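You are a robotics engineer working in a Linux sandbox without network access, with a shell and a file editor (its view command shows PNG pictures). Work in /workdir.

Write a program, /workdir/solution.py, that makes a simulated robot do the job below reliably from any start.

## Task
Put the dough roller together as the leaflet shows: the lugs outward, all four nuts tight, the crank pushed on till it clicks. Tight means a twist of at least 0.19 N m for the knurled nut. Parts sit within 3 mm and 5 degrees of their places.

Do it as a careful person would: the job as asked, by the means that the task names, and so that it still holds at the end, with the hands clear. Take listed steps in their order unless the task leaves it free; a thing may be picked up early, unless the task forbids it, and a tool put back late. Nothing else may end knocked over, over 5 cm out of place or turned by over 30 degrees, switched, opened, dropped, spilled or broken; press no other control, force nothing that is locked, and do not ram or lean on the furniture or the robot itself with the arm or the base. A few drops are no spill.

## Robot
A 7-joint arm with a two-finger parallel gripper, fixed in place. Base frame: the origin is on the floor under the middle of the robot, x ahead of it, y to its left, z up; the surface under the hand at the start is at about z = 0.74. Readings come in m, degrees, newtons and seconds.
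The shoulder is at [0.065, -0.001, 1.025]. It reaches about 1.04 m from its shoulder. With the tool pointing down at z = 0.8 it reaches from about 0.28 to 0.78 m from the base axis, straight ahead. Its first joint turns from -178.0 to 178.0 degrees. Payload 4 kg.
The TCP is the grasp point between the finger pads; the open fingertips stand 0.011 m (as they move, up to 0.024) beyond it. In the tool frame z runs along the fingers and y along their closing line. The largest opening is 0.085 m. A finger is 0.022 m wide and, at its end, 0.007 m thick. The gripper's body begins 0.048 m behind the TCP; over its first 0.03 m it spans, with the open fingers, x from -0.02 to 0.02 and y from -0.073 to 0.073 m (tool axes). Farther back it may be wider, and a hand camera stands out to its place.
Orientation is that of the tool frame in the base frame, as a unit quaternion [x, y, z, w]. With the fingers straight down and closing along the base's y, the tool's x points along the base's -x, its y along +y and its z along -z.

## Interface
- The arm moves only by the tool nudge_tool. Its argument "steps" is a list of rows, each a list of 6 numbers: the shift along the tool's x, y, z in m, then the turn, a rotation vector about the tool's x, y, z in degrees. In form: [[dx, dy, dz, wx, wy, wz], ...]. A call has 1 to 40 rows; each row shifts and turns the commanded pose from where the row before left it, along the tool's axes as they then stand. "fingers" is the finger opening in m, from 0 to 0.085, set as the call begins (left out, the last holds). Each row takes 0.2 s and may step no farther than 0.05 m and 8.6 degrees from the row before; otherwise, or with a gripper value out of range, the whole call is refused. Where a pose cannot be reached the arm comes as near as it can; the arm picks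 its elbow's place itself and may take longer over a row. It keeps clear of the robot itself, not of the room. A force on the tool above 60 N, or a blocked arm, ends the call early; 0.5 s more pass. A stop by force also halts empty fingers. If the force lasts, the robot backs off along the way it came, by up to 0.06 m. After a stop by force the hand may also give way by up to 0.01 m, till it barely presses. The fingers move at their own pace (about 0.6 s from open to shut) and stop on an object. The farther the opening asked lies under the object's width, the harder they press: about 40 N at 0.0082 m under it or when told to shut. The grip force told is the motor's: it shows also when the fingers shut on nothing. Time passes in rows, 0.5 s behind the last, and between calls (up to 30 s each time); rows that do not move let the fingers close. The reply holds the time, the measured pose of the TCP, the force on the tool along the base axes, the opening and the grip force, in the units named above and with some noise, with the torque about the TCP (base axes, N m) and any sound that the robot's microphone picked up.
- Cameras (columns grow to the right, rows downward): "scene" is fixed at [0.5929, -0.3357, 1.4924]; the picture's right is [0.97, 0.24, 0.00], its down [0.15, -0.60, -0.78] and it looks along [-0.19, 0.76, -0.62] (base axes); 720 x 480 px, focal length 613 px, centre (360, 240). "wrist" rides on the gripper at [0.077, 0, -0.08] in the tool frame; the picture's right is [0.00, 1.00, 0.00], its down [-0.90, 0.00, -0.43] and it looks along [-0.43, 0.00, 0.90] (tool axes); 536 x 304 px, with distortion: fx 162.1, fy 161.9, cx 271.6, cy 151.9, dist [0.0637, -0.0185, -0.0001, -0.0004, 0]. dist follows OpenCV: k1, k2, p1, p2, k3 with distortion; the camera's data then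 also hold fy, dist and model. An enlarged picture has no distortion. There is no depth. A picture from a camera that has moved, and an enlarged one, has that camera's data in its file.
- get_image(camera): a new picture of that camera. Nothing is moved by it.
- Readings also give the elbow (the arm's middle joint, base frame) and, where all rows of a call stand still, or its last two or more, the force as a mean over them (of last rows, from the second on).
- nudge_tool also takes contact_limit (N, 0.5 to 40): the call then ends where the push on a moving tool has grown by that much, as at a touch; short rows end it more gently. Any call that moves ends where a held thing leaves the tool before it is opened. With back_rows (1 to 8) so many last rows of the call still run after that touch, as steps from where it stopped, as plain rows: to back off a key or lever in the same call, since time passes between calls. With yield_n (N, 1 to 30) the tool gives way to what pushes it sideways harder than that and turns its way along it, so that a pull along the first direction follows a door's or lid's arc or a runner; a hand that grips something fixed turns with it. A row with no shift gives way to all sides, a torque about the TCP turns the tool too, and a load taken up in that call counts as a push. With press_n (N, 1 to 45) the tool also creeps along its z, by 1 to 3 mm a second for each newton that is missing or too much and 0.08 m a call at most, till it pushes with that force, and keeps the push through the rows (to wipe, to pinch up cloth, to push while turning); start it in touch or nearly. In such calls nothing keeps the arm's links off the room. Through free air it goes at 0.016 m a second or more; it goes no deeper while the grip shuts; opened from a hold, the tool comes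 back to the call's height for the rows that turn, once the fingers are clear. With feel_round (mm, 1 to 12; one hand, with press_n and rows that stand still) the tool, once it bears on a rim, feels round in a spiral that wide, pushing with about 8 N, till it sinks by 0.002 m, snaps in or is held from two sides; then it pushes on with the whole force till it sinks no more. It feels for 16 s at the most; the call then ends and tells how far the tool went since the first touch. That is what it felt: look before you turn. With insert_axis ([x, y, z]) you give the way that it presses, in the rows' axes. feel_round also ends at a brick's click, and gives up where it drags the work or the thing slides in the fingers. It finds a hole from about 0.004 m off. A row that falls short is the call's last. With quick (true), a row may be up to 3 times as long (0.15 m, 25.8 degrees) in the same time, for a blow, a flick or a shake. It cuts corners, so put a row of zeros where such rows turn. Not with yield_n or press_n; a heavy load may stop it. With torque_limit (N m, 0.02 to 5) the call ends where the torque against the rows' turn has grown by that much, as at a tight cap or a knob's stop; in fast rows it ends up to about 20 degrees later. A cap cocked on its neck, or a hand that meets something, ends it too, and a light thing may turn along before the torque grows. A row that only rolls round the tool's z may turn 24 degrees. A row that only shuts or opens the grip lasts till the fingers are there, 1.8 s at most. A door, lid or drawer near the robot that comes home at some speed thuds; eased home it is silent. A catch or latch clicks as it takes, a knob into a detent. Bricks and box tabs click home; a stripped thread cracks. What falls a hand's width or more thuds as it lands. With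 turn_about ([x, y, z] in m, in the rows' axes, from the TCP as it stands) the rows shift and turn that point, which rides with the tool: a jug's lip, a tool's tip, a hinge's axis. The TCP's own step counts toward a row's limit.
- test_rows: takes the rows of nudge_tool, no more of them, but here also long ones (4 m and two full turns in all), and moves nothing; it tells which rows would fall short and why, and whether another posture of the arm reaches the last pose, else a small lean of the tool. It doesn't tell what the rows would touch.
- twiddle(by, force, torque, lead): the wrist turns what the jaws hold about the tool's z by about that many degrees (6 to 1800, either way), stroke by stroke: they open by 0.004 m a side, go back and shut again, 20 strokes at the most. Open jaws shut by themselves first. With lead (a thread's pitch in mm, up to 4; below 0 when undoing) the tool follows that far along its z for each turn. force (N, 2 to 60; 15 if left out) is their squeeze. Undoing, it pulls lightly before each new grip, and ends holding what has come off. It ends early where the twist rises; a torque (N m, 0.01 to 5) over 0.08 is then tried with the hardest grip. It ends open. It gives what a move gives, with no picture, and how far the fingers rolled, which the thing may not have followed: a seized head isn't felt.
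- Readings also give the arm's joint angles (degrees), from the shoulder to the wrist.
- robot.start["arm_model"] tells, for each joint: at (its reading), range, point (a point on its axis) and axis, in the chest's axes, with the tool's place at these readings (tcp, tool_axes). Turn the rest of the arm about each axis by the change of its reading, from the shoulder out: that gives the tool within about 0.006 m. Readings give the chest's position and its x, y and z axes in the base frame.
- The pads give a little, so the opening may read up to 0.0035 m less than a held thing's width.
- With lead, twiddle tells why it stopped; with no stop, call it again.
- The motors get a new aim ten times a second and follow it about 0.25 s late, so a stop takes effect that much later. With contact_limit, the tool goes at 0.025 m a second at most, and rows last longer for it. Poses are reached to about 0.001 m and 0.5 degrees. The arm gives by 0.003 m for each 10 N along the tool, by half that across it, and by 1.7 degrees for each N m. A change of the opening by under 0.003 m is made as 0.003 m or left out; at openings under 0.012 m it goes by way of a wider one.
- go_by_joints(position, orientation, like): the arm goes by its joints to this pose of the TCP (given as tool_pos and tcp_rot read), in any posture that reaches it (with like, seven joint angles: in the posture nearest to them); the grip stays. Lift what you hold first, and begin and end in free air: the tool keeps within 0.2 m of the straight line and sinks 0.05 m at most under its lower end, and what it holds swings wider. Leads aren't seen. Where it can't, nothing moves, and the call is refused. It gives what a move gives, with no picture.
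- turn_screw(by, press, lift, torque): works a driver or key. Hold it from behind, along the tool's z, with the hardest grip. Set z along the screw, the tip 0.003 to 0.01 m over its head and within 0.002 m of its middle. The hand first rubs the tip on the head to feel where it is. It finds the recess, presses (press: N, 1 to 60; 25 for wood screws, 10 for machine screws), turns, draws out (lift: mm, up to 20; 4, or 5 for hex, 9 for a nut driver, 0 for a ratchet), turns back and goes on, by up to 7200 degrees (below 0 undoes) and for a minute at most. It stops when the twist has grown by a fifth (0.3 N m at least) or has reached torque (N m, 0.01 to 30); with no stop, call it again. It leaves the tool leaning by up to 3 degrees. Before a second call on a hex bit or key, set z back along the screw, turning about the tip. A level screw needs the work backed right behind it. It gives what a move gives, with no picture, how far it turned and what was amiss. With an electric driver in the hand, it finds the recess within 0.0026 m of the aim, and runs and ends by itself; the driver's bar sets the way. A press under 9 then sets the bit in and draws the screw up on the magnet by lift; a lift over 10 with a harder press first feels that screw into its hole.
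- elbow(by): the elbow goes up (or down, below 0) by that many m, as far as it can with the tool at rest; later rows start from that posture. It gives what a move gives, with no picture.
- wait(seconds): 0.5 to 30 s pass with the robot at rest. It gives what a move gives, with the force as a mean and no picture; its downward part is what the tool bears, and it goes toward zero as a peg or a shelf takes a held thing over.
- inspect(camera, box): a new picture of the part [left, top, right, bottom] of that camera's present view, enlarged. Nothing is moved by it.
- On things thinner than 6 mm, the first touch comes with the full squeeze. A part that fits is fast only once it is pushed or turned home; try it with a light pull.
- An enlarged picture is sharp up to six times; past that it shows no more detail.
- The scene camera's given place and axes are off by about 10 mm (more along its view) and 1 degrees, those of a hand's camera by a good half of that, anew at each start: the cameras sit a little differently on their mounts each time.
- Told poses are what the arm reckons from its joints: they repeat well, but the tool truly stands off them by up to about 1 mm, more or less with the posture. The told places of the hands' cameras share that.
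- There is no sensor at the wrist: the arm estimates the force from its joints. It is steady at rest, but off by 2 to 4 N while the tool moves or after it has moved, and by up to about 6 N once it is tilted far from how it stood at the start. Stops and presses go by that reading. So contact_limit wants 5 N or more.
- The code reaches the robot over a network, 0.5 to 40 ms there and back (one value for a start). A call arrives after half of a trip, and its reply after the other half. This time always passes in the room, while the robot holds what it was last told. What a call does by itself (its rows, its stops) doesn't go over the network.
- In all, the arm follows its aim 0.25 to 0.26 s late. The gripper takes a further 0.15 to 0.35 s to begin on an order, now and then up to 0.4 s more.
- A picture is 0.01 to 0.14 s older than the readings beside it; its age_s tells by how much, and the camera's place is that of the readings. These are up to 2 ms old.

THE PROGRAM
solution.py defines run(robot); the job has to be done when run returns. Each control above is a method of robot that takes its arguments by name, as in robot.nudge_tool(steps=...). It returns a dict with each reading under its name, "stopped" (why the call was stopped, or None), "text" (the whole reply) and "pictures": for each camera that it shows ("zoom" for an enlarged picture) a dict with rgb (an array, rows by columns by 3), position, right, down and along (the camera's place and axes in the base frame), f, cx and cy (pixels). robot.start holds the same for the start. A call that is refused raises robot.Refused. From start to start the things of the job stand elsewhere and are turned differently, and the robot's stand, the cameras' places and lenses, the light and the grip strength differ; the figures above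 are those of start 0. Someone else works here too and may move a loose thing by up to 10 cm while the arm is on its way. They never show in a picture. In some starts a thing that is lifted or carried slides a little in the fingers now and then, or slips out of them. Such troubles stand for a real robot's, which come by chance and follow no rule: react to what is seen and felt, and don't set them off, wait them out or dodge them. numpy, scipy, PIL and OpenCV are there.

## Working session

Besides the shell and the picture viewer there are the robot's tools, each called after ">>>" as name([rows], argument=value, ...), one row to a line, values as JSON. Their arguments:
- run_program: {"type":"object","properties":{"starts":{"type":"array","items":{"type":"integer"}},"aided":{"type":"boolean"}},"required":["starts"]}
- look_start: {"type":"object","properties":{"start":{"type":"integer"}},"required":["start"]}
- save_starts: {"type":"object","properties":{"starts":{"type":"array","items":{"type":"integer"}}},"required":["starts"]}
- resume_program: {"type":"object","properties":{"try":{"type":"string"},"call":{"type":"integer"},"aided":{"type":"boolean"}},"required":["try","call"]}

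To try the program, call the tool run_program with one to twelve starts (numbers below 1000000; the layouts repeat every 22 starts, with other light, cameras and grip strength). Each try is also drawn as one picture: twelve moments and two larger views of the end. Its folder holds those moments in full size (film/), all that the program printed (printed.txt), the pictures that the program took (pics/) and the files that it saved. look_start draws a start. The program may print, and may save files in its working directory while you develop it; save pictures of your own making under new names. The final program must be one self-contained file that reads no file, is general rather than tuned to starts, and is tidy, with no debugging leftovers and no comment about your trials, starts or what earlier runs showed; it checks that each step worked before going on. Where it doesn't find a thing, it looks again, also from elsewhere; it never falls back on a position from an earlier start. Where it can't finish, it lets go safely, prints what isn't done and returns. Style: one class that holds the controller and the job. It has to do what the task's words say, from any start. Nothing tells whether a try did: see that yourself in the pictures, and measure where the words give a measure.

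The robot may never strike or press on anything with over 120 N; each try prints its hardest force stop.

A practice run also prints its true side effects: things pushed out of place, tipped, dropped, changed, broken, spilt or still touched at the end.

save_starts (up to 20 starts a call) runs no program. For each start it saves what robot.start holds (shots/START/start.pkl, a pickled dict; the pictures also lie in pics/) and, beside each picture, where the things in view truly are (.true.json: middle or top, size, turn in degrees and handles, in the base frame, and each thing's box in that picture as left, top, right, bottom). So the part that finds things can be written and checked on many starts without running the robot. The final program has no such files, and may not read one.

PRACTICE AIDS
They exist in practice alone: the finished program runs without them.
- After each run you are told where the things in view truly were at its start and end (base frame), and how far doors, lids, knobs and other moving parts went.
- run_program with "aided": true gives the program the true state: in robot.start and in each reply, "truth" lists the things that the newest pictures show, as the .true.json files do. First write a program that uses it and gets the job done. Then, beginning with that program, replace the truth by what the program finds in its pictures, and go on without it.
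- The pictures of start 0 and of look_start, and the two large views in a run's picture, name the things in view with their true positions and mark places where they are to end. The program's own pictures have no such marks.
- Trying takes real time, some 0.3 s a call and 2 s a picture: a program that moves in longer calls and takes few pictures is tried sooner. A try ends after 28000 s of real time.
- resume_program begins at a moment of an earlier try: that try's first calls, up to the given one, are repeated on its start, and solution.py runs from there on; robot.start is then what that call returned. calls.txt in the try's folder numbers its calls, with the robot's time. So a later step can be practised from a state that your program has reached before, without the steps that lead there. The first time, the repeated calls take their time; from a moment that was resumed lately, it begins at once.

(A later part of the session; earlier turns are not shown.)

```bash
cd /workdir && cat src/d_vision.py
```

```text
# ---------------------------------------------------------------- pictures

def make_view(picture):
    """A picture without distortion, with its camera's told pose."""
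    rgb = np.asarray(picture["rgb"], np.uint8)
    f, cx, cy = picture["f"], picture["cx"] - 0.5, picture["cy"] - 0.5
    if picture.get("dist") is not None:
        lens = np.array([[f, 0, cx], [0, picture.get("fy", f), cy], [0, 0, 1]])
        ideal = np.array([[f, 0, cx], [0, f, cy], [0, 0, 1]])
        rgb = cv2.undistort(rgb, lens, np.array(picture["dist"], float), None, ideal)
    told = shift(*picture["position"])
    u, _, v = np.linalg.svd(np.column_stack([picture["right"], picture["down"], picture["along"]]))
    told[:3, :3] = u @ v
    lab = cv2.cvtColor(rgb.astype(np.float32) / 255, cv2.COLOR_RGB2Lab)
    return Record(rgb=rgb, lab=cv2.GaussianBlur(lab, (0, 0), 0.7) * np.float32([1, 1.5, 1.5]), f=f,
                  centre=np.array([cx, cy]), size=np.array(rgb.shape[1::-1]), told=told, pose=told,
                  blockers=[], hand=None, table=None, colours=None)


def ramp(values, low, high):
    return np.clip((values - low) / (high - low), 0, 1)


def paint(view, table=None):
    """Gives each pixel its share of each of COLOURS, judged against the table's colour."""
    logs = np.log(cv2.GaussianBlur(view.rgb.astype(np.float32), (0, 0), 0.8) + 8)
    tone = np.dstack([logs[..., 0] - logs[..., 1], logs[..., 2] - logs[..., 1], logs[..., 1]])
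    expected, slack = ((0.09, -0.23), 0.13) if table is None else (table[:2], 0.05)
    tan = (np.abs(tone[..., :2] - expected) < slack).all(2)
    if tan.mean() > 0.08:
        table = np.median(tone[tan], axis=0)
    view.table = np.array([0.09, -0.23, 4.9]) if table is None else table
    warm, blue, light = np.moveaxis(tone - view.table.astype(np.float32), 2, 0)
    green = ramp(-warm, 0.17, 0.35)
    red = ramp(warm, 0.35, 0.6) * ramp(blue, -0.3, -0.1)
    plain = (1 - green) * (1 - red)
    brass = ramp(-blue - 0.8 * warm, 0.15, 0.35) * plain
    grey = ramp(blue, 0.05, 0.12) * plain
    wood = ramp(warm, 0.06, 0.13) * ramp(-blue, 0.03, 0.12) * plain * (1 - brass)
    view.colours = np.dstack([green, red, brass, grey * ramp(light, -0.8, -0.5),
                              grey * ramp(-light, 0.3, 0.55), wood])
    view.bare = (np.abs(warm) < 0.07) & (np.abs(blue) < 0.08)
    return view


def project(view, points):
    """Pixels of points given in the camera's frame."""
    return view.centre + view.f * points[..., :2] / np.maximum(points[..., 2:], 0.005)


def cast(view, pixels, height):
    """Where the rays through these pixels meet the level plane at that height."""
    pixels = np.asarray(pixels, float)
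    rays = np.concatenate([(pixels - view.centre) / view.f, np.ones(pixels.shape[:-1] + (1,))], -1)
    rays = rays @ view.pose[:3, :3].T
    return view.pose[:3, 3] + rays * (height - view.pose[2, 3]) / np.minimum(rays[..., 2:], -1e-3)


def visible_edges(shape, pose, view, most=400, border=3, blocked=True):
    """The shape's edge points that show in the view, with their pixels and edge normals."""
    relative = inverse(view.pose) @ pose
    eye = inverse(relative)[:3, 3]
    sight = eye - shape.points
    sight /= np.linalg.norm(sight, axis=1, keepdims=True)
    left, right = (shape.left * sight).sum(1), (shape.right * sight).sum(1)
    outline = (left > 0) != (right > 0)
    seen = carry(relative, shape.points)
    pixels = project(view, seen)
    along = project(view, seen + shape.tangents @ relative[:3, :3].T * 1e-4) - pixels
    length = np.linalg.norm(along, axis=1) * 1e4
    keep = outline | (shape.sharp & (np.minimum(left, right) > 0.12))
    keep &= (seen[:, 2] > 0.02) & (pixels > border).all(1) & (pixels < view.size - 1 - border).all(1)
    keep &= length * seen[:, 2] > 0.25 * view.f
    index = np.flatnonzero(keep)
    if len(index):
        run = np.cumsum(length[index] * shape.lengths[index])
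        index = index[np.unique((run / max(2.0, run[-1] / (1.5 * most))).astype(int), return_index=True)[1]]
        index = index[~hidden(shape, shape.points[index], eye)]
    camera = view.pose[:3, 3]
    ray = carry(pose, shape.middle) - camera
    for other, place in view.blockers if blocked else ():
        aside = carry(place, other.middle) - camera
        aside -= ray * np.clip(aside @ ray / (ray @ ray), 0, 1)
        if len(index) and np.linalg.norm(aside) < shape.radius + other.radius:
            back = inverse(place)
            index = index[~hidden(other, carry(back @ pose, shape.points[index]), carry(back, camera))]
    normals = along[index, ::-1] * (1, -1) * 1e4 / length[index, None]
    outward = (shape.left[index] + shape.right[index]) @ relative[:3, :3].T
    normals[((project(view, seen[index] + outward * 1e-4) - pixels[index]) * normals).sum(1) < 0] *= -1
    return Record(points=shape.points[index], pixels=pixels[index], normals=normals,
                  outline=outline[index], scale=view.f / seen[index, 2], index=index)


def sample(image, pixels):
    return cv2.remap(image, pixels.astype(np.float32), None, cv2.INTER_LINEAR, borderMode=cv2.BORDER_REPLICATE)


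def edge_peaks(view, edges, reach, count=3):
    """The strongest colour steps along each edge normal: offsets in pixels, and strengths."""
    steps = np.arange(-reach - 2, reach + 3)
    line = edges.pixels[:, None] + steps[None, :, None] * edges.normals[:, None]
    side = (edges.normals[:, ::-1] * (1.2, -1.2))[:, None]
    colours = sum(sample(view.lab, line + k * side) for k in (-1, 0, 1)) / 3
    slope = np.linalg.norm(colours[:, 2:] - colours[:, :-2], axis=2)
    before, at, after = slope[:, :-2], slope[:, 1:-1], slope[:, 2:]
    peaks = np.where((at >= before) & (at > after), at, 0.0)
    offsets = steps[2:-2] + 0.5 * (before - after) / np.minimum(before - 2 * at + after, -1e-6)
    best = np.argsort(-peaks, axis=1)[:, :count]
    return np.take_along_axis(offsets, best, 1), np.take_along_axis(peaks, best, 1)


def fit_edges(shape, views, place, spread, reaches, start=None, most=400):
    """Finds the numbers x for which the shape's edges meet those of the pictures.

    place(x, view) gives the poses of the shape and of the camera; spread is how far each number is
    expected to lie from zero; reaches are the search widths of the rounds. Also gives the share of
    the edge points that found an edge, and the count of edge points.
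    """
    spread = np.asarray(spread, float)
    x = np.zeros(len(spread)) if start is None else np.array(start, float)

    def across(numbers, view, edges):
        pose, camera = place(numbers, view)
        pixels = project(view, carry(inverse(camera) @ pose, edges.points))
        return ((pixels - edges.pixels) * edges.normals).sum(1)

    share, total = 0.0, 0
    for reach in reaches:
        matches = []
        for view in views:
            pose, view.pose = place(x, view)
            edges = visible_edges(shape, pose, view, most)
            if len(edges.points) >= 6:
                pixels = int(np.clip(np.ceil(reach * np.median(edges.scale)), 2, 45))
                matches.append((view, edges, pixels, *edge_peaks(view, edges, pixels)))
        if not matches:
            return x, 0.0, 0
        slopes = [np.column_stack([across(x + step, view, edges) for step in np.diag(spread * 1e-3)]) * 1e3
                  for view, edges, *_ in matches]
        move = np.zeros(len(x))
        for narrowing in (0.7, 0.5, 0.35, 0.25):
            normal, pull, met = np.eye(len(x)), -(x / spread + move), []
            for (view, edges, pixels, offsets, strengths), slope in zip(matches, slopes):
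                misses = offsets - (slope @ move)[:, None]
                trust = strengths ** 2 / (strengths ** 2 + 36)
                weights = trust / (1 + (misses / max(0.7, pixels * narrowing)) ** 2) ** 2
                pick = np.arange(len(misses)), (weights * np.sqrt(strengths)).argmax(1)
                weight = weights[pick] * np.where(edges.outline, 1.0, 0.5)
                normal += slope.T @ (slope * weight[:, None])
                pull += slope.T @ (weight * misses[pick])
                near = np.abs(misses) < np.maximum(1.2, 0.35 * MM * edges.scale)[:, None]
                met.append((trust * near).max(1))
            move += np.linalg.solve(normal, pull)
        x = x + move * spread
        met = np.concatenate(met)
        share, total = met.mean(), len(met)
    for view in views:
        view.pose = place(x, view)[1]
    return x, share, total


def colour_match(shape, pose, view):
    """How well the shape's outline has its own colour inside and another outside (0 to 1)."""
    edges = visible_edges(shape, pose, view, 200)
    if edges.outline.sum() < 6:
        return 0.0
    step = (np.maximum(1.5, shape.inset * edges.scale)[:, None] * edges.normals)[edges.outline]
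    own = shape.colours[edges.index][edges.outline]
    inside, outside = (view.colours[(*np.clip(edges.pixels[edges.outline] + way * step, 0, view.size - 1)
                                     .round().astype(int).T[::-1], own)] for way in (-1, 1))
    return float(np.mean(inside * (1 - 0.7 * outside)))


def slide_templates(shape, view, poses, radius, grain):
    """Slides the shape, in each of these poses, over the picture; gives (score, pose) best first."""
    depth = carry(inverse(view.pose) @ poses[0], shape.middle)[2]
    if depth < 0.03:
        return []
    zoom = min(1.0, depth / view.f / grain)
    lab = cv2.resize(view.lab, None, fx=zoom, fy=zoom, interpolation=cv2.INTER_AREA)
    colours = [cv2.resize(layer, lab.shape[1::-1], interpolation=cv2.INTER_AREA) for layer in cv2.split(view.colours)]
    dx, dy = (cv2.Sobel(lab, cv2.CV_32F, *order, scale=0.25) for order in ((1, 0), (0, 1)))
    maps = []
    for angle in np.arange(8) * np.pi / 8:
        along = np.linalg.norm(dx * np.cos(angle) + dy * np.sin(angle), axis=2)
        beside = np.linalg.norm(dy * np.cos(angle) - dx * np.sin(angle), axis=2)
        step = np.maximum(along - beside, 0)
        maps.append(cv2.GaussianBlur(step / (step + 8), (0, 0), 0.8))
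    reach = int(np.ceil(radius * view.f * zoom / depth))
    maps = np.pad(np.array(maps + colours).astype(np.float32),
                  ((0, 0), (reach + 4,) * 2, (reach + 4,) * 2))
    windows = np.lib.stride_tricks.sliding_window_view(maps, (2 * reach + 1,) * 2, axis=(1, 2))

    def total(layers, pixels):
        columns, rows = (pixels + 4).round().astype(int).T
        return windows[layers, rows, columns].sum(0)

    found = []
    for pose in poses:
        edges = visible_edges(shape, pose, view, 90)
        rim_points = edges.outline
        if rim_points.sum() < 10:
            continue
        pixels = (edges.pixels + 0.5) * zoom - 0.5
        ways = np.round(np.arctan2(edges.normals[:, 1], edges.normals[:, 0]) * 8 / np.pi).astype(int) % 8
        own, step = 8 + shape.colours[edges.index][rim_points], 1.5 * edges.normals[rim_points]
        score = total(ways, pixels) / (len(ways) + 10) + 0.6 * (
            total(own, pixels[rim_points] - step) - 0.7 * total(own, pixels[rim_points] + step)) / (len(own) + 10)
        row, column = np.unravel_index(score.argmax(), score.shape)
        middle = carry(pose, shape.middle)
        pixel = project(view, carry(inverse(view.pose), middle)) + (np.array([column, row]) - reach) / zoom
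        found.append((score.max(), shift(*cast(view, pixel, middle[2]) - middle) @ pose))
    return sorted(found, key=lambda entry: -entry[0])


def fit_lying(shape, pose, views, reaches, askew=False):
    """Fits a shape that lies level, or else askew; gives its pose and a mark from 0 to 1."""
    middle = shift(*carry(pose, shape.middle))
    lift, tip = (0.004, 0.08) if askew else (0.0005, 1e-5)

    def place(x, view):
        return middle @ twist(x) @ inverse(middle) @ pose, view.pose

    x, share, count = fit_edges(shape, views, place, [0.005, 0.005, lift, tip, tip, 0.1], reaches)
    pose = place(x, views[0])[0]
    colour = np.mean([colour_match(shape, pose, view) for view in views])
    return pose, float(np.sqrt(share * colour) * count / (count + 10))


def best_depth(shape, pose, views):
    """Moves a pose along the first picture's line of sight till the shape has its colours in the others."""
    ray = unit(carry(pose, shape.middle) - views[0].pose[:3, 3])
    steps = np.arange(-0.04, 0.041, 0.002)
    points = carry(pose, shape.points) + steps[:, None, None] * ray
    scores = -abs(steps)
    for view in views[1:]:
        pixels = project(view, carry(inverse(view.pose), points))
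        columns, rows = np.clip(pixels, 0, view.size - 1).round().astype(int).T
        scores += view.colours[rows, columns, shape.colours[:, None]].mean(0)
    return shift(*ray * steps[np.convolve(scores, np.ones(3), "same").argmax()]) @ pose


def locate(shape, views, poses, radius, grain=0.001, tries=3, askew=False):
    """Fits of a lying shape within radius of these poses, as (pose, mark), the best first."""
    fits, tried = [(poses[0], 0.0)], []
    reaches = np.array([4, 3, 2, 1.5, 1, 0.7] if askew else [3, 2, 1, 0.7]) * grain
    apart = 8 * grain + 0.4 * askew * shape.radius
    for _, pose in slide_templates(shape, views[0], poses, radius, grain):
        if all(gap(pose, other)[1] > 20 or gap(pose, other)[0] > apart for other in tried):
            tried.append(pose)
            guess = best_depth(shape, pose, views) if askew and views[1:] else pose
            fits.append(fit_lying(shape, guess, views, reaches, askew))
            if len(tried) == tries:
                break
    return sorted(fits, key=lambda fit: -fit[1])


def in_sight(shape, pose, view):
    """The share of a shape's edges that is neither hidden nor out of the picture."""
    return len(visible_edges(shape, pose, view, 10000).index) / max(
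        1, len(visible_edges(shape, pose, view, 10000, -10000, blocked=False).index))


def evidence(shape, pose, view, mark):
    """Weighs a fit's mark by the length of the edges that show, so that shapes can be compared."""
    edges = visible_edges(shape, pose, view, 10000)
    return (mark - 0.3) * np.maximum(shape.lengths[edges.index], 2 / edges.scale).sum()


def around(point, radius):
    return point + radius * np.vstack([np.eye(3), -np.eye(3)])


def colour_at(view, points, colours, but=None):
    """The share of these colours at these points; None if the picture has no clear sight of them all."""
    seen = carry(inverse(view.pose), points)
    pixels = project(view, seen)
    if seen[:, 2].min() < 0.05 or (np.abs(pixels / view.size - 0.5) > 0.48).any():
        return None
    for other, place in view.blockers:
        back = inverse(place)
        if place is not but and hidden(other, carry(back, points), carry(back, view.pose[:3, 3])).any():
            return None
    columns, rows = pixels.round().astype(int).T
    return sum(view.colours[rows, columns, COLOURS.index(colour)].mean() for colour in colours)


def is_missing(shape, pose, view):
    """Whether the picture has a clear sight of a part's place, and lacks the part's colour there."""
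    corners = carry(pose, shape.corners[0])
    middle = corners.mean(0)
    share = colour_at(view, middle + (corners - middle) * 0.5, shape.tints[:1], pose)
    return share is not None and share < 0.12 and np.linalg.norm(middle - view.pose[:3, 3]) < 0.6


def roller_kind(pose, view):
    """Tells the rollers apart by the long shaft end; None if its place is out of sight."""
    points = np.array([(x, y, 0) for x in range(116, 146, 3) for y in (-2, 0, 2)]) * MM
    share = colour_at(view, carry(pose, points), ("pale", "black"))
    return None if share is None else "driving roller" if share > 0.4 else "idle roller"


def cover(view, shape, pose, tints=COLOURS):
    """The pixels that a shape's solids of these colours cover, and a rim round them."""
    mask = np.zeros(view.size[::-1], np.uint8)
    for corners, tint in zip(shape.corners, shape.tints):
        seen = carry(inverse(view.pose) @ pose, corners)
        if tint in tints and (seen[:, 2] > 0.005).any():
            pixels = np.clip(project(view, seen), -1e4, 1e4).round().astype(np.int32)
            cv2.fillConvexPoly(mask, cv2.convexHull(pixels), 1)
    return cv2.dilate(mask, np.ones((5, 5), np.uint8)) > 0


def unexplained(view, colour):
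    """The pixels of a colour that the known things do not account for."""
    mask = view.colours[..., COLOURS.index(colour)] > 0.5
    for shape, pose in view.blockers:
        mask &= ~cover(view, shape, pose, set(COLOURS) - {"green", "wood"} | {colour})
    return mask


def blobs(view, colour, height, whole=True, bare=0.1):
    """Unexplained patches of a colour, as (middle at that height, area), the largest first.

    whole leaves out those that run into the hand or out of the picture; bare is the least share of
    the table's colour round a patch.
    """
    mask = unexplained(view, colour)
    mask = cv2.morphologyEx(mask.astype(np.uint8), cv2.MORPH_CLOSE, np.ones((3, 3), np.uint8))
    _, labels, stats, centres = cv2.connectedComponentsWithStats(mask)
    edge = np.pad(np.zeros(view.size[::-1] - 4, bool), 2, constant_values=True)
    if view.hand:
        edge |= cv2.dilate(cover(view, *view.hand).astype(np.uint8), np.ones((5, 5), np.uint8)) > 0
    cut = set(labels[edge]) if whole else ()
    found = []
    for label, ((left, top, wide, high, area), centre) in enumerate(zip(stats, centres)):
        if label and label not in cut and area >= 8:
            middle = cast(view, centre, height)
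            ray = np.linalg.norm(middle - view.pose[:3, 3])
            ground = view.bare[max(0, top - 20):top + high + 20, max(0, left - 20):left + wide + 20]
            if ray < 2.5 and ground.mean() >= bare:
                found.append((middle, area * carry(inverse(view.pose), middle)[2] ** 3 / ray / view.f ** 2))
    return sorted(found, key=lambda entry: -entry[1])


def triangulate(ray, colour, views):
    """Of the points along a line of sight, the first at which other pictures show a patch of that colour too."""
    scores = np.linspace(0.2, 0, len(ray))
    for view in views:
        patches = cv2.GaussianBlur(unexplained(view, colour).astype(np.float32), (0, 0), 3)
        scores += sample(patches, project(view, carry(inverse(view.pose), ray))[None])[0]
    return ray[scores.argmax()]
```

```bash
cd /workdir && for f in dev/alike.py dev/alike2.py dev/fuzz.py dev/why.py dev/sub.py dev/replay.py dev/r1003.py build.sh; do echo "=== $f"; cat $f; done
```

```text
=== dev/alike.py
from replay import *
def alike(kind):
    sh=shape_of(kind)
    return turn('z',180) if kind in ROLLERS else shift(z=sh.high[2])@turn('x',180) if kind in ('bush','pressure block','nut') else None
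def views_of(d):
    S=pickle.load(open(d+'/states.pkl','rb'))
    P=sorted(glob.glob(d+'/pics/*.png'),key=lambda f:int(os.path.basename(f).split('_')[0])); P=[f for f in P if not os.path.basename(f).startswith('000_')]
    for k,st in S.items():
        def mk(k=k,st=st):
            v=paint(make_view(pic(d,int(os.path.basename(P[k-1]).split('_')[0]))),st['table_colour']); v.pose=st['pose']; v.tool=st['tool']
            v.hand=(hand_shape(st['opening'],False),st['tool']); return v
        yield k,st,mk,os.path.basename(P[k-1])
if __name__=='__main__':
  R={}
  for d in sorted(glob.glob('/workdir/runs/01[7-9]_*')):
    for k,st,mk,name in views_of(d):
        if st.get('call',[0])[0]=='lying': mode='lying'; kind,pose=st['call'][1]
        elif st['held'] and 'zoom' in name: mode='held'; kind=st['held'][0]; pose=st['tool']@inverse(st['held'][1])
        else: continue
        A=alike(kind)
        if A is None: continue
        v=mk(); sh=shape_of(kind); v.blockers=[v.hand]+[(shape_of(a),b) for a,b in st['fixed']+st['loose'] if not (a==kind and gap(b,pose)[0]<.002)]
        m=[fit_lying(sh,p,[v],np.array([3,2,1,0.6])*MM,mode=='held')[1] for p in (pose,pose@A)]
        R.setdefault((kind,mode),[]).append((round(m[0]-m[1],2),round(m[0],2),d[-11:]+':'+name[:4]))
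  for key,L in R.items():
    L.sort(); print(key,len(L),'median',L[len(L)//2][:2],'worst',L[:5])
=== dev/alike2.py
from alike import *
def gear(pose,view):
    eye=carry(inverse(pose),view.pose[:3,3]); a=np.arctan2(eye[2],eye[1])+np.linspace(-0.9,0.9,9)
    return colour_at(view,carry(pose,np.array([(x,21*np.cos(t),21*np.sin(t)) for x in (-79,-75) for t in a])*MM),('black',))
R={}
for d in sorted(glob.glob('/workdir/runs/01[7-9]_*')):
    L=list(views_of(d))
    for (k,st,mk,name),(_,nx,_,_) in zip(L,L[1:]):
        if len(nx['fixed'])>len(st['fixed']) and nx['fixed'][-1][0] in STEPS:
            kind,pose=nx['fixed'][-1]; A=alike(kind)
            if A is None: continue
            v=mk(); sh=shape_of(kind); v.blockers=[v.hand]+[(shape_of(a),b) for a,b in st['fixed']+st['loose']]
            m=[fit_lying(sh,p,[v],np.array([2,1,0.6])*MM)[1] for p in (pose,pose@A)]
            g=[gear(p,v) for p in (pose,pose@A)] if kind in ROLLERS else []
            R.setdefault(kind,[]).append((round(m[0]-m[1],2),round(m[0],2),d[-11:]+':'+name[:4],[x if x is None else round(float(x),2) for x in g]))
for key,L in R.items():
    L.sort(); print(key,len(L),'median',L[len(L)//2][:2],'worst',L[:5] if key not in ROLLERS else L)
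=== dev/fuzz.py
"""fuzz.py TAG STARTS...: plans the recovery in each dropped scene; skips those that simply lie upright"""
import sys; args=sys.argv[1:]; sys.argv=sys.argv[:1]
from t_plan import *
def job_for(R):
    r=Fake(); r.start=pickle.load(open(f"shots/{R['start']}/start.pkl",'rb')); job=DoughRollerJob(r)
    job.fixed=[thing(*e) for e in R['fixed']]; job.frame=job.fixed[0]; job.loose=[thing(*e) for e in R['loose']]; job.ground=list(R['ground'])
    job.ground.append(carry(job.loose[-1].pose,job.loose[-1].shape.middle)[:2])
    for p in job.loose:
        if p.kind in ('spacer','bridge') and p.pose[2,2]<0: p.pose=p.pose@shift(z=p.shape.high[2])@turn('x',180)
    part=job.loose[-1]; job.loose=[p for p in job.loose if p is part or p.kind!=part.kind]
    job.fixed+=[thing(*e) for e in R['loose'][:-1] if e[0]==part.kind]
    return job,part
def where(job,p):
    r=inverse(job.frame.pose)@p.pose; m=carry(r,p.shape.middle)
    return f'{np.round(m*1000).astype(int).tolist()} tilt {angle_between(r[:3,2],UP):.0f} low {(lowest(p.shape,p.pose)-job.table)*1000:.0f} r{np.hypot(*(carry(p.pose,p.shape.middle)[:2]-(.06,0))):.2f}'
def chain(R):
    job,part=job_for(R); kind=R['kind']; seat=job.seat_goal(kind,*seats_for(kind)[R['seat']]); text=where(job,part); steps=[]
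    for it in range(7):
        plan=job.choose(kind,seat)
        if plan is None: return False,text,steps
        steps.append(f"{'seat' if plan.final else 'stage'}{'' if plan.part is part else '-'+plan.part.kind}{plan.grip.width:.0f}/{plan.cost:.0f}")
        if plan.final: return True,text,steps
        put=job.plan_put(plan.part,plan.grip,plan.goal)
        plan.part.pose,plan.part.askew=put.goal.pose,False; plan.part.regrips+=1
    return False,text,steps+['LOOP']
def plain(R):
    job,p=job_for(R)
    return p.pose[2,2]>.99 and lowest(p.shape,p.pose)<job.table+.001 and clearance(p.shape,p.pose,job.obstacles(p),.04)>=.04
def seated(R):
    job,p=job_for(R); s=job.frame.pose@seats_for(R['kind'])[R['seat']][0]
    return np.linalg.norm((p.pose[:3,3]-s[:3,3])[:2])<.003
if __name__=='__main__':
    out=open(f'dev/fuzz/{args[0]}.txt','a')
    for a in args[1:]:
        s,*only=a.split(':')
        for i,R in enumerate(pickle.load(open(f'dev/fuzz/{s}.pkl','rb'))):
            if only and str(i) not in only: continue
            t=time.time()
            if not only and (plain(R) or seated(R)): print(f"{s}:{i} {R['kind']} PLAIN",file=out,flush=True); continue
            ok,text,steps=chain(R)
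            print(f"{s}:{i} {R['kind']} {'ok' if ok else 'FAIL'} {text} {' '.join(steps)} {time.time()-t:.0f}s",file=out,flush=True)
=== dev/why.py
import sys; cases=sys.argv[1:]; sys.argv=sys.argv[:1]
from fuzz import *
for c in cases:
    s,i=c.split(':'); R=pickle.load(open(f'dev/fuzz/{s}.pkl','rb'))[int(i)]; job,part=job_for(R); obs=job.obstacles(part)
    G=grips_for(part.kind,part.pose,job.table,True); reach=[g for g in G if strain(job.arm,part.pose@g.pose)<25]
    cl=np.array([clearance(hand_shape(round(g.width+6)),part.pose@g.pose,obs,.01) for g in reach]); o=np.argsort(-cl)
    good=[reach[k] for k in o if cl[k]>.001]
    calls=sum(bool(job.plan_call(part,g,part.pose,(6,))) for g in good[:30])
    goal=job.rest_goal(part); puts=sum(bool(job.plan_put(part,g,goal)) for g in good[:10])
    near=sorted((round(clearance(part.shape,part.pose,[(t.shape,t.pose)],.06)*1e3),t.kind) for t in job.fixed+job.loose if t is not part)[:2]
    print(c,part.kind,where(job,part),'| grips',len(G),'reach',len(reach),'clear',len(good),'best',round(cl.max()*1e3,1) if len(cl) else None,'calls',calls,'puts',puts,'stands',len(job.free_stands(part))//18,near,flush=True)
=== dev/sub.py
def sub(path, pairs):
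    s=open('/workdir/'+path).read()
    for a,b in pairs:
        assert s.count(a)==1,(s.count(a),a)
        s=s.replace(a,b)
    open('/workdir/'+path,'w').write(s)
def cut(path, a, b, new):
    """replaces from a up to (not including) b"""
    s=open('/workdir/'+path).read()
    assert s.count(a)==1,(s.count(a),a)
    i=s.index(a); j=s.index(b,i+1) if b else len(s)
    open('/workdir/'+path,'w').write(s[:i]+new+s[j:])
=== dev/replay.py
"""A fake robot that hands out a run's saved pictures in order and moves perfectly."""
import sys,pickle,time; sys.path.insert(0,'/workdir/dev')
from lib import *
from scipy.spatial.transform import Rotation
G=load_src(); globals().update(G)
class Replay:
    class Refused(Exception): pass
    def __init__(s,run):
        s.run=run; d=glob.glob(f'/workdir/runs/{run}*')[0]; n=int(d.split('start')[-1])
        s.start=pickle.load(open(f'/workdir/shots/{n}/start.pkl','rb'))
        s.nums=sorted({int(os.path.basename(f).split('_')[0]) for f in glob.glob(d+'/pics/*.png')}-{0}); s.k=0
        s.arm=measure_arm(s.start); s.tool=shift(*s.start['tool_pos']); s.tool[:3,:3]=Rotation.from_quat(s.start['tcp_rot']).as_matrix(); s.op=0.085
    def seek(s,n): s.k=s.nums.index(n)
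    def rep(s):
        j=posture(s.arm,s.tool)
        return {'text':'','stopped':None,'tool_pos':s.tool[:3,3].tolist(),'tcp_rot':Rotation.from_matrix(s.tool[:3,:3]).as_quat().tolist(),'opening':s.op,'joint angles':list(j) if j is not None else [0]*7}
    def nudge_tool(s,steps,fingers=None,**k):
        for r in steps: s.tool=s.tool@twist(np.r_[r[:3],np.radians(r[3:])])
        if fingers is not None: s.op=fingers
        return s.rep()
    def go_by_joints(s,position,orientation,like):
        s.tool=shift(*position); s.tool[:3,:3]=Rotation.from_quat(orientation).as_matrix(); return s.rep()
    def nxt(s,kind):
        p=pic(s.run,s.nums[s.k]); s.k+=1; s.last=p['name']
        if kind not in p['name']: print('OUT OF STEP',p['name'],kind)
        return {'pictures':{kind:p}}
    def get_image(s,camera): return s.nxt(camera)
    def inspect(s,camera,box): return s.nxt('zoom')
def inframe(job,pose):
    r=inverse(job.frame.pose)@pose
    return f'{np.round(r[:3,3]*1000).tolist()} yaw {heading(r[:3,0]):.0f} tilt {angle_between(r[:3,2],UP):.0f}'
def traced(job):
    rec=job.recognise
    def r(kinds,spot,views):
        before=list(job.loose); rec(kinds,spot,views)
        print(job.robot.last,'recognise',kinds,len(views),np.round(carry(inverse(job.frame.pose),spot)*1000),'+',[(p.kind,inframe(job,p.pose)) for p in job.loose if not any(p is q for q in before)],'-',[p.kind for p in before if not any(p is q for q in job.loose)],flush=True)
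    job.recognise=r
    return job
def dump(job,f): pickle.dump(dict(fixed=[(t.kind,t.pose) for t in job.fixed],loose=[(t.kind,t.pose,t.askew) for t in job.loose],mount=job.mount,table=job.table,ground=job.ground,tc=job.table_colour),open(f,'wb'))
def restore(run,f):
    S=pickle.load(open(f,'rb')); job=DoughRollerJob(Replay(run)); job.fixed=[thing(*e) for e in S['fixed']]; job.loose=[thing(*e) for e in S['loose']]
    job.frame=job.fixed[0]; job.mount=S['mount']; job.table=S['table']; job.ground=S['ground']; job.table_colour=S['tc']; return job
=== dev/r1003.py
from replay import *
job=traced(DoughRollerJob(Replay('020_start1003')))
job.find_frame(); job.search(); print('unfound',job.unfound,job.robot.last)
dump(job,'/tmp/j1003a.pkl')
=== build.sh
#!/bin/bash
# ./build.sh            -> the final program;  ./build.sh dev [python statements] -> with tracing hooks
cd /workdir
cat src/*.py > solution.py
if [ "$1" = dev ]; then cat dev/hooks.py >> solution.py; printf 'VERBOSE=False\nOVERLAYS=1\n%s\n' "$2" >> solution.py; fi
python3 -m py_compile solution.py && wc -l solution.py
```

```bash
cd /workdir && cat dev/hooks.py; cat dev/drops.py; grep FAIL dev/fuzz/a.txt | cut -c1-170
```

```text
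# ================================================================ development hooks (never in the final program)
import time as _time, pickle as _pickle
from PIL import Image as _Image
_KIND={'brass bush':'bush','spacer block':'spacer','pressure block':'pressure block','knurled nut':'nut','bearing bridge':'bridge','crank':'crank','driving roller':'driving roller','idle roller':'idle roller'}
_S=Record(n=0,pics=0,job=None,truth=[],depth=0,fits=[])
import builtins as _b
_LOG=[None]
def _p(*a):
    if _LOG[0] is None: _LOG[0]=open('log.txt','w')
    _b.print(f'[{_S.n:3d}|{_S.pics:3d}]'+' '*_S.depth,*a,flush=True,file=_LOG[0])
def print(*a,**k):
    _p('!!',*a); _b.print(f'[{_S.n}|{_S.pics}]',*[str(x)[:160] for x in a],flush=True)
def _r(v,k=1): return np.round(np.asarray(v,float),k).tolist()
def _inframe(pose):
    r=inverse(_S.job.frame.pose)@pose
    return f'{_r(r[:3,3]*1000)} yaw {heading(r[:3,0]):.1f} tilt {angle_between(r[:3,2],UP):.1f}'
def _desc(tool):
    j=posture(_S.job.arm,tool); z=_S.job.frame.pose[:3,:3].T@-tool[:3,2]
    return f"lean {angle_between(tool[:3,2],-UP):.0f}>{heading(z):.0f} j4 {j[3]:.0f} j7 {j[6]:.0f}"
def _overlay(view,items,name):
    im=view.rgb.copy()
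    for sh,pose in items:
        b=view.blockers; view.blockers=[e for e in b if e[0] is not sh]
        e=visible_edges(sh,pose,view,300); view.blockers=b
        for p,o in zip(e.pixels,e.outline):
            cv2.circle(im,(int(round(p[0]*16)),int(round(p[1]*16))),12,(255,0,255) if o else (0,255,255),-1,cv2.LINE_AA,4)
    _Image.fromarray(im).save(f'o{_S.pics:03d}_{name}.jpg',quality=88)
class _Spy:
    def __init__(s,robot): s.r=robot; s.start=robot.start; s.Refused=robot.Refused
    def __getattr__(s,name):
        f=getattr(s.r,name)
        def call(**k):
            _S.n+=1
            try: r=f(**k)
            except Exception as e:
                _p('REFUSED',name,e); raise
            if r.get('pictures'): _S.pics+=1
            if r.get('truth'): _S.truth=r['truth']
            o={a:b for a,b in k.items() if a not in('steps','position','orientation','like','camera','box')}
            odd=[l for l in r['text'].split('\n') if l.split(':')[0] not in ('clock','tool_pos','tcp_rot','wrist_force','mean force','torque','opening','grip_force','joint angles','elbow','chest position','chest axes',"joints allow a turn about the tool's z of") and l.strip() and not l.startswith('truth')]
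            if name in('nudge_tool','go_by_joints','twiddle','wait') and (VERBOSE or r['stopped'] or name=='twiddle' or 'heard' in r['text'] or 'press_n' in o):
                _p('   .',name,len(k.get('steps',[])),{a:(_r(b,3)) for a,b in o.items()},'t',r['clock'],'F',r['wrist_force'],'T',r['torque'],'op',r['opening'],r['grip_force'],'j',_r(r['joint angles'],0),'|',' / '.join(odd).split('; the commanded')[0].replace('the force on the tool changed by as much as was asked','touch')[:300])
            return r
        return call
def _wrap(name,after=None,before=None):
    f=getattr(DoughRollerJob,name)
    def g(self,*a,**k):
        _S.job=self
        if before: before(self,*a,**k)
        t=_time.process_time()
        r=f(self,*a,**k)
        _S.cpu=_time.process_time()-t
        if after: after(self,r,*a,**k)
        return r
    setattr(DoughRollerJob,name,g)
_fe=fit_edges
def fit_edges(*a,**k):
    r=_fe(*a,**k); _S.fit=r; _S.fits.append(r); _S.views=a[1]; return r
_fl=fit_lying
def fit_lying(*a,**k):
    r=_fl(*a,**k); _S.mark=r[1]; _S.__dict__.setdefault('lmarks',[]).append(round(r[1],2)); return r
_lo=locate
def locate(shape,views,*a,**k):
    r=_lo(shape,views,*a,**k); _S.__dict__.setdefault('marks',[]).append([round(q[1],2) for q in r[:3]]); _S.view=views[0]; return r
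def _vs_truth(part):
    c=carry(part.pose,part.shape.middle)
    T=[t for t in _S.truth if _KIND.get(t['name'])==part.kind]
    if not T: return ''
    t=min(T,key=lambda t:np.linalg.norm(c-t['centre'])); return f"err {_r((c-t['centre'])*1000)} yaw {heading(part.pose[:3,0]):.1f} vs {t['yaw']} tilt {t['tilt']}"
def _cal(self,r,rough):
    _p('calibrated',len(_S.views),'views share',round(_S.fit[1],2),'frame',_r(self.frame.pose[:3,3],4),round(heading(self.frame.pose[:3,0]),2),'x',_r(_S.fit[0]*1000))
    for i,v in enumerate(_S.views): _overlay(v,[(self.frame.shape,self.frame.pose)],f'cal{i}')
_wrap('calibrate',_cal)
def _id(self,r,kinds,middle,views):
    r=_S.added
    _p('recognise',len(views),kinds,_r(carry(inverse(self.frame.pose),middle)*1000,0),_S.marks,'->',r and (r.kind,_inframe(r.pose),_vs_truth(r)),f'{_S.cpu:.1f}s')
    if r and (OVERLAYS>1 or len(views)>1):
        for i,v in enumerate(views): _overlay(v,[(r.shape,r.pose)],f'id{i}')
_wrap('add',None,lambda self,part:setattr(_S,'added',part))
_wrap('recognise',_id,lambda *a:(setattr(_S,'marks',[]),setattr(_S,'added',None)))
_wrap('scan',lambda self,r:(_S.pre_scan!=len(self.loose) or self.missing()) and _p('scan',_S.pre_scan,'->',len(self.loose),'missing',self.missing()),lambda self:setattr(_S,'pre_scan',len(self.loose)))
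_wrap('search',lambda self,r:_p('searched; unfound',self.unfound,[(t.kind,_inframe(t.pose)) for t in self.fixed if t.kind in ('cradle','leaflet')]),lambda self:_p('search',self.missing(),'mishap',self.mishap is not None and _r(carry(inverse(self.frame.pose),self.mishap)*1000,0)))
_wrap('set_down',lambda self,r,goals:_p('set down',self.loose[-1].kind,_inframe(self.loose[-1].pose),_desc(self.way[0])))
def _ch(self,r,kind,seat):
    _p('choose',kind,r and f"{'seat' if r.final else 'STAGE'} w{r.grip.width:.0f} cost {r.cost:.0f} at {_inframe(r.part.pose)} {_desc(r.pick.tool)}",f'{_S.cpu:.1f}s')
_wrap('choose',_ch)
def _sl(self,r,part):
    _p('sight_lying',r,_S.lmarks,_inframe(part.pose),_vs_truth(part)); _overlay(_S.views[0],[(part.shape,part.pose)],'lying')
_wrap('sight_lying',_sl,lambda *a:setattr(_S,'lmarks',[]))
def _sh(self,r,*a):
    pose=r.tool@inverse(self.held.grip.pose); d=inverse(self.held.grip.pose)@_S.pre_grip; m=carry(inverse(self.held.grip.pose),self.held.shape.middle)-carry(inverse(_S.pre_grip),self.held.shape.middle)
    _p('sight_held share',round(_S.fits[0][1],2),round(max(f[1] for f in _S.fits),2),_S.fits[0][2],'moved',_r(m*1000,1),round(np.degrees(rotation_vector(d)[1]),1),f'{_S.cpu:.1f}s',_inframe(pose),_vs_truth(Record(kind=self.held.kind,shape=self.held.shape,pose=pose)))
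    if not a: _overlay(r,[(self.held.shape,pose)],'held')
def _shb(self,*a): _S.pre_grip=self.held.grip.pose; _S.fits=[]
_wrap('sight_held',_sh,_shb)
def _ss(self,r,kind,put):
    _p('sight_seated',kind,[round(float(f[1]),2) for f in _S.fits[1:]][:8],r and (_r(self.frame.pose[:3,:3].T@(r.pose[:3,3]-put.goal.seat[:3,3])*1000,2),round(colour_match(r.shape,r.pose,_S.views[0]),2),_vs_truth(r)))
    _overlay(_S.views[0],[(shape_of(kind),r.pose if r else put.goal.seat)],'seated')
_wrap('sight_seated',_ss,lambda *a:setattr(_S,'fits',[]))
_wrap('bed_roller',lambda self,r,put:_p('bedded off',_r(self.frame.pose[:3,:3].T@(self.tool[:3,3]-put.tool[:3,3])*1000,2)))
def _sf(self,r,view):
    _p('sight_frame share',round(_S.fit[1],2),_S.fit[2],'x',_r(_S.fit[0]*1000,2))
    if self.held: _overlay(view,[(self.frame.shape,r),(self.held.shape,view.tool@inverse(self.held.grip.pose))],'frame')
_wrap('sight_frame',_sf)
_wrap('settle',lambda self,r,pose,back:_p('settled',_r(self.frame.pose[:3,:3].T@(self.tool[:3,3]-pose[:3,3])*1000,2),round(gap(self.tool,pose)[1],2),_desc(pose)))
_wrap('short_of',lambda self,r,put:_S.__dict__.get('last_short')!=_S.n and (setattr(_S,'last_short',_S.n) or 1) and _p('short',round(r*1000,2),'off',_r(self.frame.pose[:3,:3].T@(self.tool[:3,3]-put.tool[:3,3])*1000,2),'F',_r(self.frame.pose[:3,:3].T@self.reply['wrist_force'])))
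_wrap('fit',lambda self,r,kind,*a:_p('== fitted',kind,'clock',self.reply['clock']))
_S.states={}
def _pic(self,view,points=None):
    _S.states[_S.pics]=dict(pose=view.pose,tool=view.tool,opening=round(self.held.grip.width if self.held else self.reply['opening']/MM),table_colour=self.table_colour,table=self.table,
        fixed=[(t.kind,t.pose) for t in self.fixed],loose=[(t.kind,t.pose) for t in self.loose],held=self.held and (self.held.kind,self.held.grip.pose,self.held.grip.width))
_wrap('picture',_pic)
_wrap('recognise',lambda self,r,*a:_S.states[_S.pics].update(call=('recognise',a[:2],len(a[2]))))
_wrap('sight_lying',None,lambda self,part:setattr(_S,'pre',(part.kind,part.pose)))
_wrap('sight_lying',lambda self,r,part:_S.states[_S.pics].update(call=('lying',_S.pre)))
_wrap('move',lambda self,r,poses,*a,**k:VERBOSE and len(a) and a[0]==0.002 and _p('  miss',_r(self.frame.pose[:3,:3].T@(self.tool[:3,3]-poses[-1][:3,3])*1000,2),round(gap(self.tool,poses[-1])[1],2)))
_run=run
def run(robot):
    t=_time.time()
    try: _run(_Spy(robot))
    except Exception as e:
        import traceback; _p(traceback.format_exc()); print('CRASH',repr(e),traceback.extract_tb(e.__traceback__)[-1][1:3])
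    finally: _pickle.dump(_S.states,open('states.pkl','wb')); print('END wall',round(_time.time()-t),'cpu',round(_time.process_time()),'fitted',len([t for t in _S.job.fixed if t.kind in STEPS]),'clock',_S.job.reply['clock'])

def _odd(r): return ' / '.join(l for l in r['text'].split('\n') if l.split(':')[0] not in ('clock','tool_pos','tcp_rot','wrist_force','mean force','torque','opening','grip_force','joint angles','elbow','chest position','chest axes',"joints allow a turn about the tool's z of") and l.strip() and not l.startswith('truth'))
def _show(j,tag):
    F=inverse(j.frame.pose); t=F@j.tool; r=j.reply
    _p('X',tag,'t',r['clock'],'pos',np.round(t[:3,3]*1000,2).tolist(),'yaw',round(heading(t[:3,1]),1),'lean',round(angle_between(t[:3,2],-UP),2),'F',np.round(F[:3,:3]@r['wrist_force'],1).tolist(),'T',r['torque'],'op',r['opening'],'|',_odd(r)[:300])
def _truth(j,name):
    r=j.robot.get_image(camera='wrist')
    for t in r.get('truth',[]):
        if name in t['name']: _p('X   truth',t['name'],np.round(carry(inverse(j.frame.pose),t['centre'])*1000,1).tolist(),t['yaw'],t['tilt'])
"""drops.py STARTS: lets each carried part fall from points of its planned path (own models); saves the resting scenes"""
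import sys; args=sys.argv[1:]; sys.argv=sys.argv[:1]
from t_plan import *
import mujoco
RHO={'bush':8400,'spacer':2700,'pressure block':1400,'bridge':5000,'nut':1500,'crank':2500,'driving roller':2700,'idle roller':2700,'cradle':600}
def quat(P): q=Rotation.from_matrix(P[:3,:3]).as_quat(); return f'{q[3]} {q[0]} {q[1]} {q[2]}'
def build(fixed,loose):
    kinds={k for k,_ in fixed+loose}; A=[]; B=[]
    for k in kinds:
        for i,c in enumerate(shape_of(k).corners): A.append(f'<mesh name="{k}{i}" vertex="{" ".join(f"{v:.6f}" for v in c.ravel())}"/>')
    for free,L in ((0,fixed),(1,loose)):
        for k,P in L:
            g=''.join(f'<geom type="mesh" mesh="{k}{i}" density="{RHO.get(k,1000)}"/>' for i in range(len(shape_of(k).corners)))
            B.append(f'<body pos="{P[0,3]} {P[1,3]} {P[2,3]}" quat="{quat(P)}">{"<freejoint/>" if free else ""}{g}</body>')
    return mujoco.MjModel.from_xml_string(f'<mujoco><option timestep="0.001" cone="elliptic"/><default><geom friction="0.5 0.005 0.0004" condim="6" solref="0.004 0.7"/></default><asset>{"".join(A)}</asset><worldbody><geom type="plane" size="3 3 .1" pos="0 0 0.74"/>{"".join(B)}</worldbody></mujoco>')
def drop(job,part,tools,grip,rng,n):
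    others=[p for p in job.loose if p is not part and p.kind not in ROLLERS]; still=job.fixed+[p for p in job.loose if p is not part and p.kind in ROLLERS]
    m=build([(t.kind,t.pose) for t in still],[(t.kind,t.pose) for t in others+[part]]); out=[]
    for _ in range(n):
        d=mujoco.MjData(m); i=rng.integers(1,len(tools)-1); P=tools[i]@inverse(grip.pose)
        v=unit(tools[i+1][:3,3]-tools[i][:3,3]+1e-9)*rng.uniform(0,.15)
        d.qpos[-7:-4]=P[:3,3]; d.qpos[-4:]=[float(x) for x in quat(P).split()]; d.qvel[-6:-3]=v; d.qvel[-3:]=rng.normal(0,2,3)
        for k in range(8):
            mujoco.mj_step(m,d,400)
            if np.abs(d.qvel).max()<0.02: break
        L=[]
        for j,t in enumerate(others+[part]):
            q=d.qpos[7*j:7*j+7]; Q=shift(*q[:3]); Q[:3,:3]=Rotation.from_quat(np.r_[q[4:],q[3]]).as_matrix()
            a,b=gap(Q,t.pose); moved=t is part or a>.003 or b>5
            L.append((t.kind,Q if moved else t.pose,moved))
        out.append([(p.kind,p.pose,False) for p in job.loose if p is not part and p.kind in ROLLERS]+L)
    return out
def scenes(s,n=4):
    rng=np.random.default_rng(s); job=layout(s); P=job.frame.pose; R=[]
    for kind in STEPS:
        for si,(pose,entry) in enumerate(seats_for(kind)):
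            seat=job.seat_goal(kind,pose,entry)
            for it in range(4):
                if not any(p.kind==kind for p in job.loose): break
                plan=job.choose(kind,seat)
                if plan is None: break
                put=job.plan_put(plan.part,plan.grip,plan.goal)
                key=plan.pick.loaded+put.loaded[:0:-1]; tools=[]
                for a,b in zip(key,key[1:]): tools+=between(a,b,0.02,30)
                for L in drop(job,plan.part,tools,plan.grip,rng,n):
                    R.append(dict(start=s,kind=kind,seat=si,fixed=[(t.kind,t.pose) for t in job.fixed],loose=L,ground=job.ground))
                plan.part.pose=put.place; plan.part.regrips+=1
                if plan.final: job.loose=[p for p in job.loose if p is not plan.part]; break
            job.fixed.append(thing(kind,P@pose))
    pickle.dump(R,open(f'dev/fuzz/{s}.pkl','wb')); print(s,len(R),flush=True)
if __name__=='__main__':
    for s in args: scenes(int(s))
0:1 bush FAIL [-34, 39, 28] tilt 90 low 10 r0.60  3s
0:12 driving roller FAIL [-46, 1, 121] tilt 67 low 10 r0.56  18s
0:31 pressure block FAIL [0, 39, 117] tilt 14 low 103 r0.59  6s
0:35 pressure block FAIL [58, 47, 130] tilt 98 low 107 r0.60  6s
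0:43 bridge FAIL [-144, 50, 6] tilt 0 low -0 r0.64  6s
0:46 nut FAIL [-61, -159, 8] tilt 180 low -0 r0.42  13s
0:47 nut FAIL [-19, -169, 8] tilt 180 low -0 r0.39  12s
0:58 nut FAIL [-12, 29, 113] tilt 159 low 101 r0.59  3s
2:12 driving roller FAIL [-245, -4, 49] tilt 10 low 6 r0.52  15s
18:4 bush FAIL [24, 80, 10] tilt 180 low -0 r0.70  3s
18:5 bush FAIL [40, 36, 20] tilt 0 low 10 r0.65  3s
18:19 spacer FAIL [99, 97, 18] tilt 90 low -0 r0.68  3s
2:28 idle roller FAIL [-179, -114, 23] tilt 45 low -0 r0.39  23s
18:36 bridge FAIL [-86, 9, 171] tilt 77 low 150 r0.70  3s
2:45 bridge FAIL [31, 27, 116] tilt 25 low 106 r0.46  5s
18:38 bridge FAIL [-73, -165, 11] tilt 90 low -0 r0.56 stage12/0 5s
2:47 bridge FAIL [7, 29, 116] tilt 65 low 103 r0.46  3s
2:54 nut FAIL [-60, 34, 119] tilt 104 low 105 r0.48  5s
18:46 nut FAIL [-54, 31, 119] tilt 92 low 106 r0.69  9s
4:0 bush FAIL [-27, -28, 20] tilt 0 low 10 r0.49  4s
18:49 nut FAIL [-57, -203, 8] tilt 180 low -0 r0.52 stage26/222 3s
18:54 nut FAIL [150, 60, 8] tilt 180 low -0 r0.63 stage26/0 stage26/223 6s
18:59 nut FAIL [182, -97, 8] tilt 180 low -0 r0.47 stage26/223 3s
18:60 nut FAIL [181, 22, 13] tilt 90 low -0 r0.58 stage26/0 4s
4:10 driving roller FAIL [19, 6, 96] tilt 0 low 71 r0.51  11s
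4:36 bridge FAIL [-176, -1, 11] tilt 90 low -0 r0.57 stage12/0 4s
4:37 bridge FAIL [-400, -104, 11] tilt 90 low -0 r0.63 stage12/0 4s
4:43 nut FAIL [-75, 46, 117] tilt 166 low 106 r0.57  5s
4:53 nut FAIL [-1, 43, 116] tilt 166 low 105 r0.55  5s
6:8 bush FAIL [132, -41, 10] tilt 180 low -0 r0.54  6s
1:62 nut FAIL [65, 28, 112] tilt 148 low 99 r0.53  3s
6:53 nut FAIL [-221, -12, 13] tilt 90 low -0 r0.49  2s
3:15 driving roller FAIL [25, 3, 99] tilt 2 low 71 r0.51  11s
6:61 nut FAIL [70, 28, 112] tilt 154 low 100 r0.57  4s
8:0 bush FAIL [-44, 238, 18] tilt 90 low -0 r0.73  2s
8:2 bush FAIL [164, -88, 10] tilt 180 low -0 r0.46 stage44/252 3s
3:32 pressure block FAIL [46, 77, 15] tilt 164 low -0 r0.58  2s
8:6 bush FAIL [159, -77, 10] tilt 180 low -0 r0.47  6s
8:8 driving roller FAIL [20, 5, 96] tilt 125 low 71 r0.50  10s
3:56 nut FAIL [211, 53, 13] tilt 90 low -0 r0.55  6s
3:57 nut FAIL [109, -174, 8] tilt 180 low -0 r0.32  11s
3:61 crank FAIL [166, 96, 36] tilt 90 low -0 r0.59 stage12/1 6s
5:1 bush FAIL [-119, 63, 18] tilt 90 low -0 r0.62 stage20/5 3s
8:33 bridge FAIL [-108, -3, 167] tilt 89 low 155 r0.49 stage12/8 4s
8:34 bridge FAIL [-104, -7, 168] tilt 42 low 156 r0.49  5s
5:34 bridge FAIL [-136, -15, 14] tilt 13 low -0 r0.55  5s
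5:37 bridge FAIL [-225, -18, 6] tilt 0 low -0 r0.58  6s
5:40 nut FAIL [-56, 32, 119] tilt 104 low 104 r0.57  3s
10:2 bush FAIL [-26, -7, 32] tilt 90 low 10 r0.53  6s
10:6 bush FAIL [-58, 4, 20] tilt 0 low 10 r0.51  5s
5:50 nut FAIL [-236, -218, 8] tilt 180 low -0 r0.42  7s
10:18 spacer FAIL [50, 21, 124] tilt 67 low 98 r0.60  6s
10:38 bridge FAIL [-34, -97, 6] tilt 0 low -0 r0.46  11s
10:46 nut FAIL [-119, 75, 8] tilt 180 low -0 r0.53 stage26/0 stage26/224 7s
7:35 pressure block FAIL [-60, 40, 127] tilt 103 low 106 r0.51  2s
10:49 nut FAIL [211, -79, 8] tilt 180 low -0 r0.68 stage26/236 3s
7:44 bridge FAIL [73, 11, 160] tilt 41 low 137 r0.55  6s
7:49 nut FAIL [-26, 32, 119] tilt 103 low 104 r0.51  3s
10:61 nut FAIL [12, 33, 119] tilt 98 low 105 r0.58  4s
10:67 nut FAIL [121, 10, 13] tilt 90 low -0 r0.65  3s
7:60 nut FAIL [61, 40, 118] tilt 52 low 106 r0.56  13s
7:63 nut FAIL [-10, 31, 116] tilt 12 low 106 r0.52  12s
9:0 bush FAIL [310, 131, 10] tilt 180 low -0 r0.51 stage44/227 3s
9:2 bush FAIL [-25, -40, 20] tilt 180 low 10 r0.47  3s
12:36 bridge FAIL [-87, 1, 172] tilt 81 low 158 r0.50  3s
9:29 pressure block FAIL [29, -145, 22] tilt 90 low -0 r0.36 stage36/0 2s
9:30 pressure block FAIL [25, -174, 10] tilt 180 low -0 r0.35 stage44/228 2s
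12:45 nut FAIL [11, 32, 119] tilt 104 low 104 r0.53  6s
9:40 bridge FAIL [-191, -30, 11] tilt 90 low -0 r0.61 stage12/1 7s
9:41 bridge FAIL [-73, 30, 148] tilt 57 low 109 r0.56 stage22/12 8s
12:53 nut FAIL [47, 28, 113] tilt 91 low 100 r0.53  3s
12:61 nut FAIL [-40, 30, 118] tilt 80 low 105 r0.53  3s
9:45 bridge FAIL [162, -112, 11] tilt 90 low -0 r0.30 stage12/0 8s
9:46 bridge FAIL [44, -212, 11] tilt 90 low -0 r0.31 stage12/0 7s
9:52 nut FAIL [-11, 33, 119] tilt 97 low 105 r0.52  4s
9:53 nut FAIL [129, 65, 8] tilt 180 low -0 r0.48 stage26/0 stage26/248 6s
```

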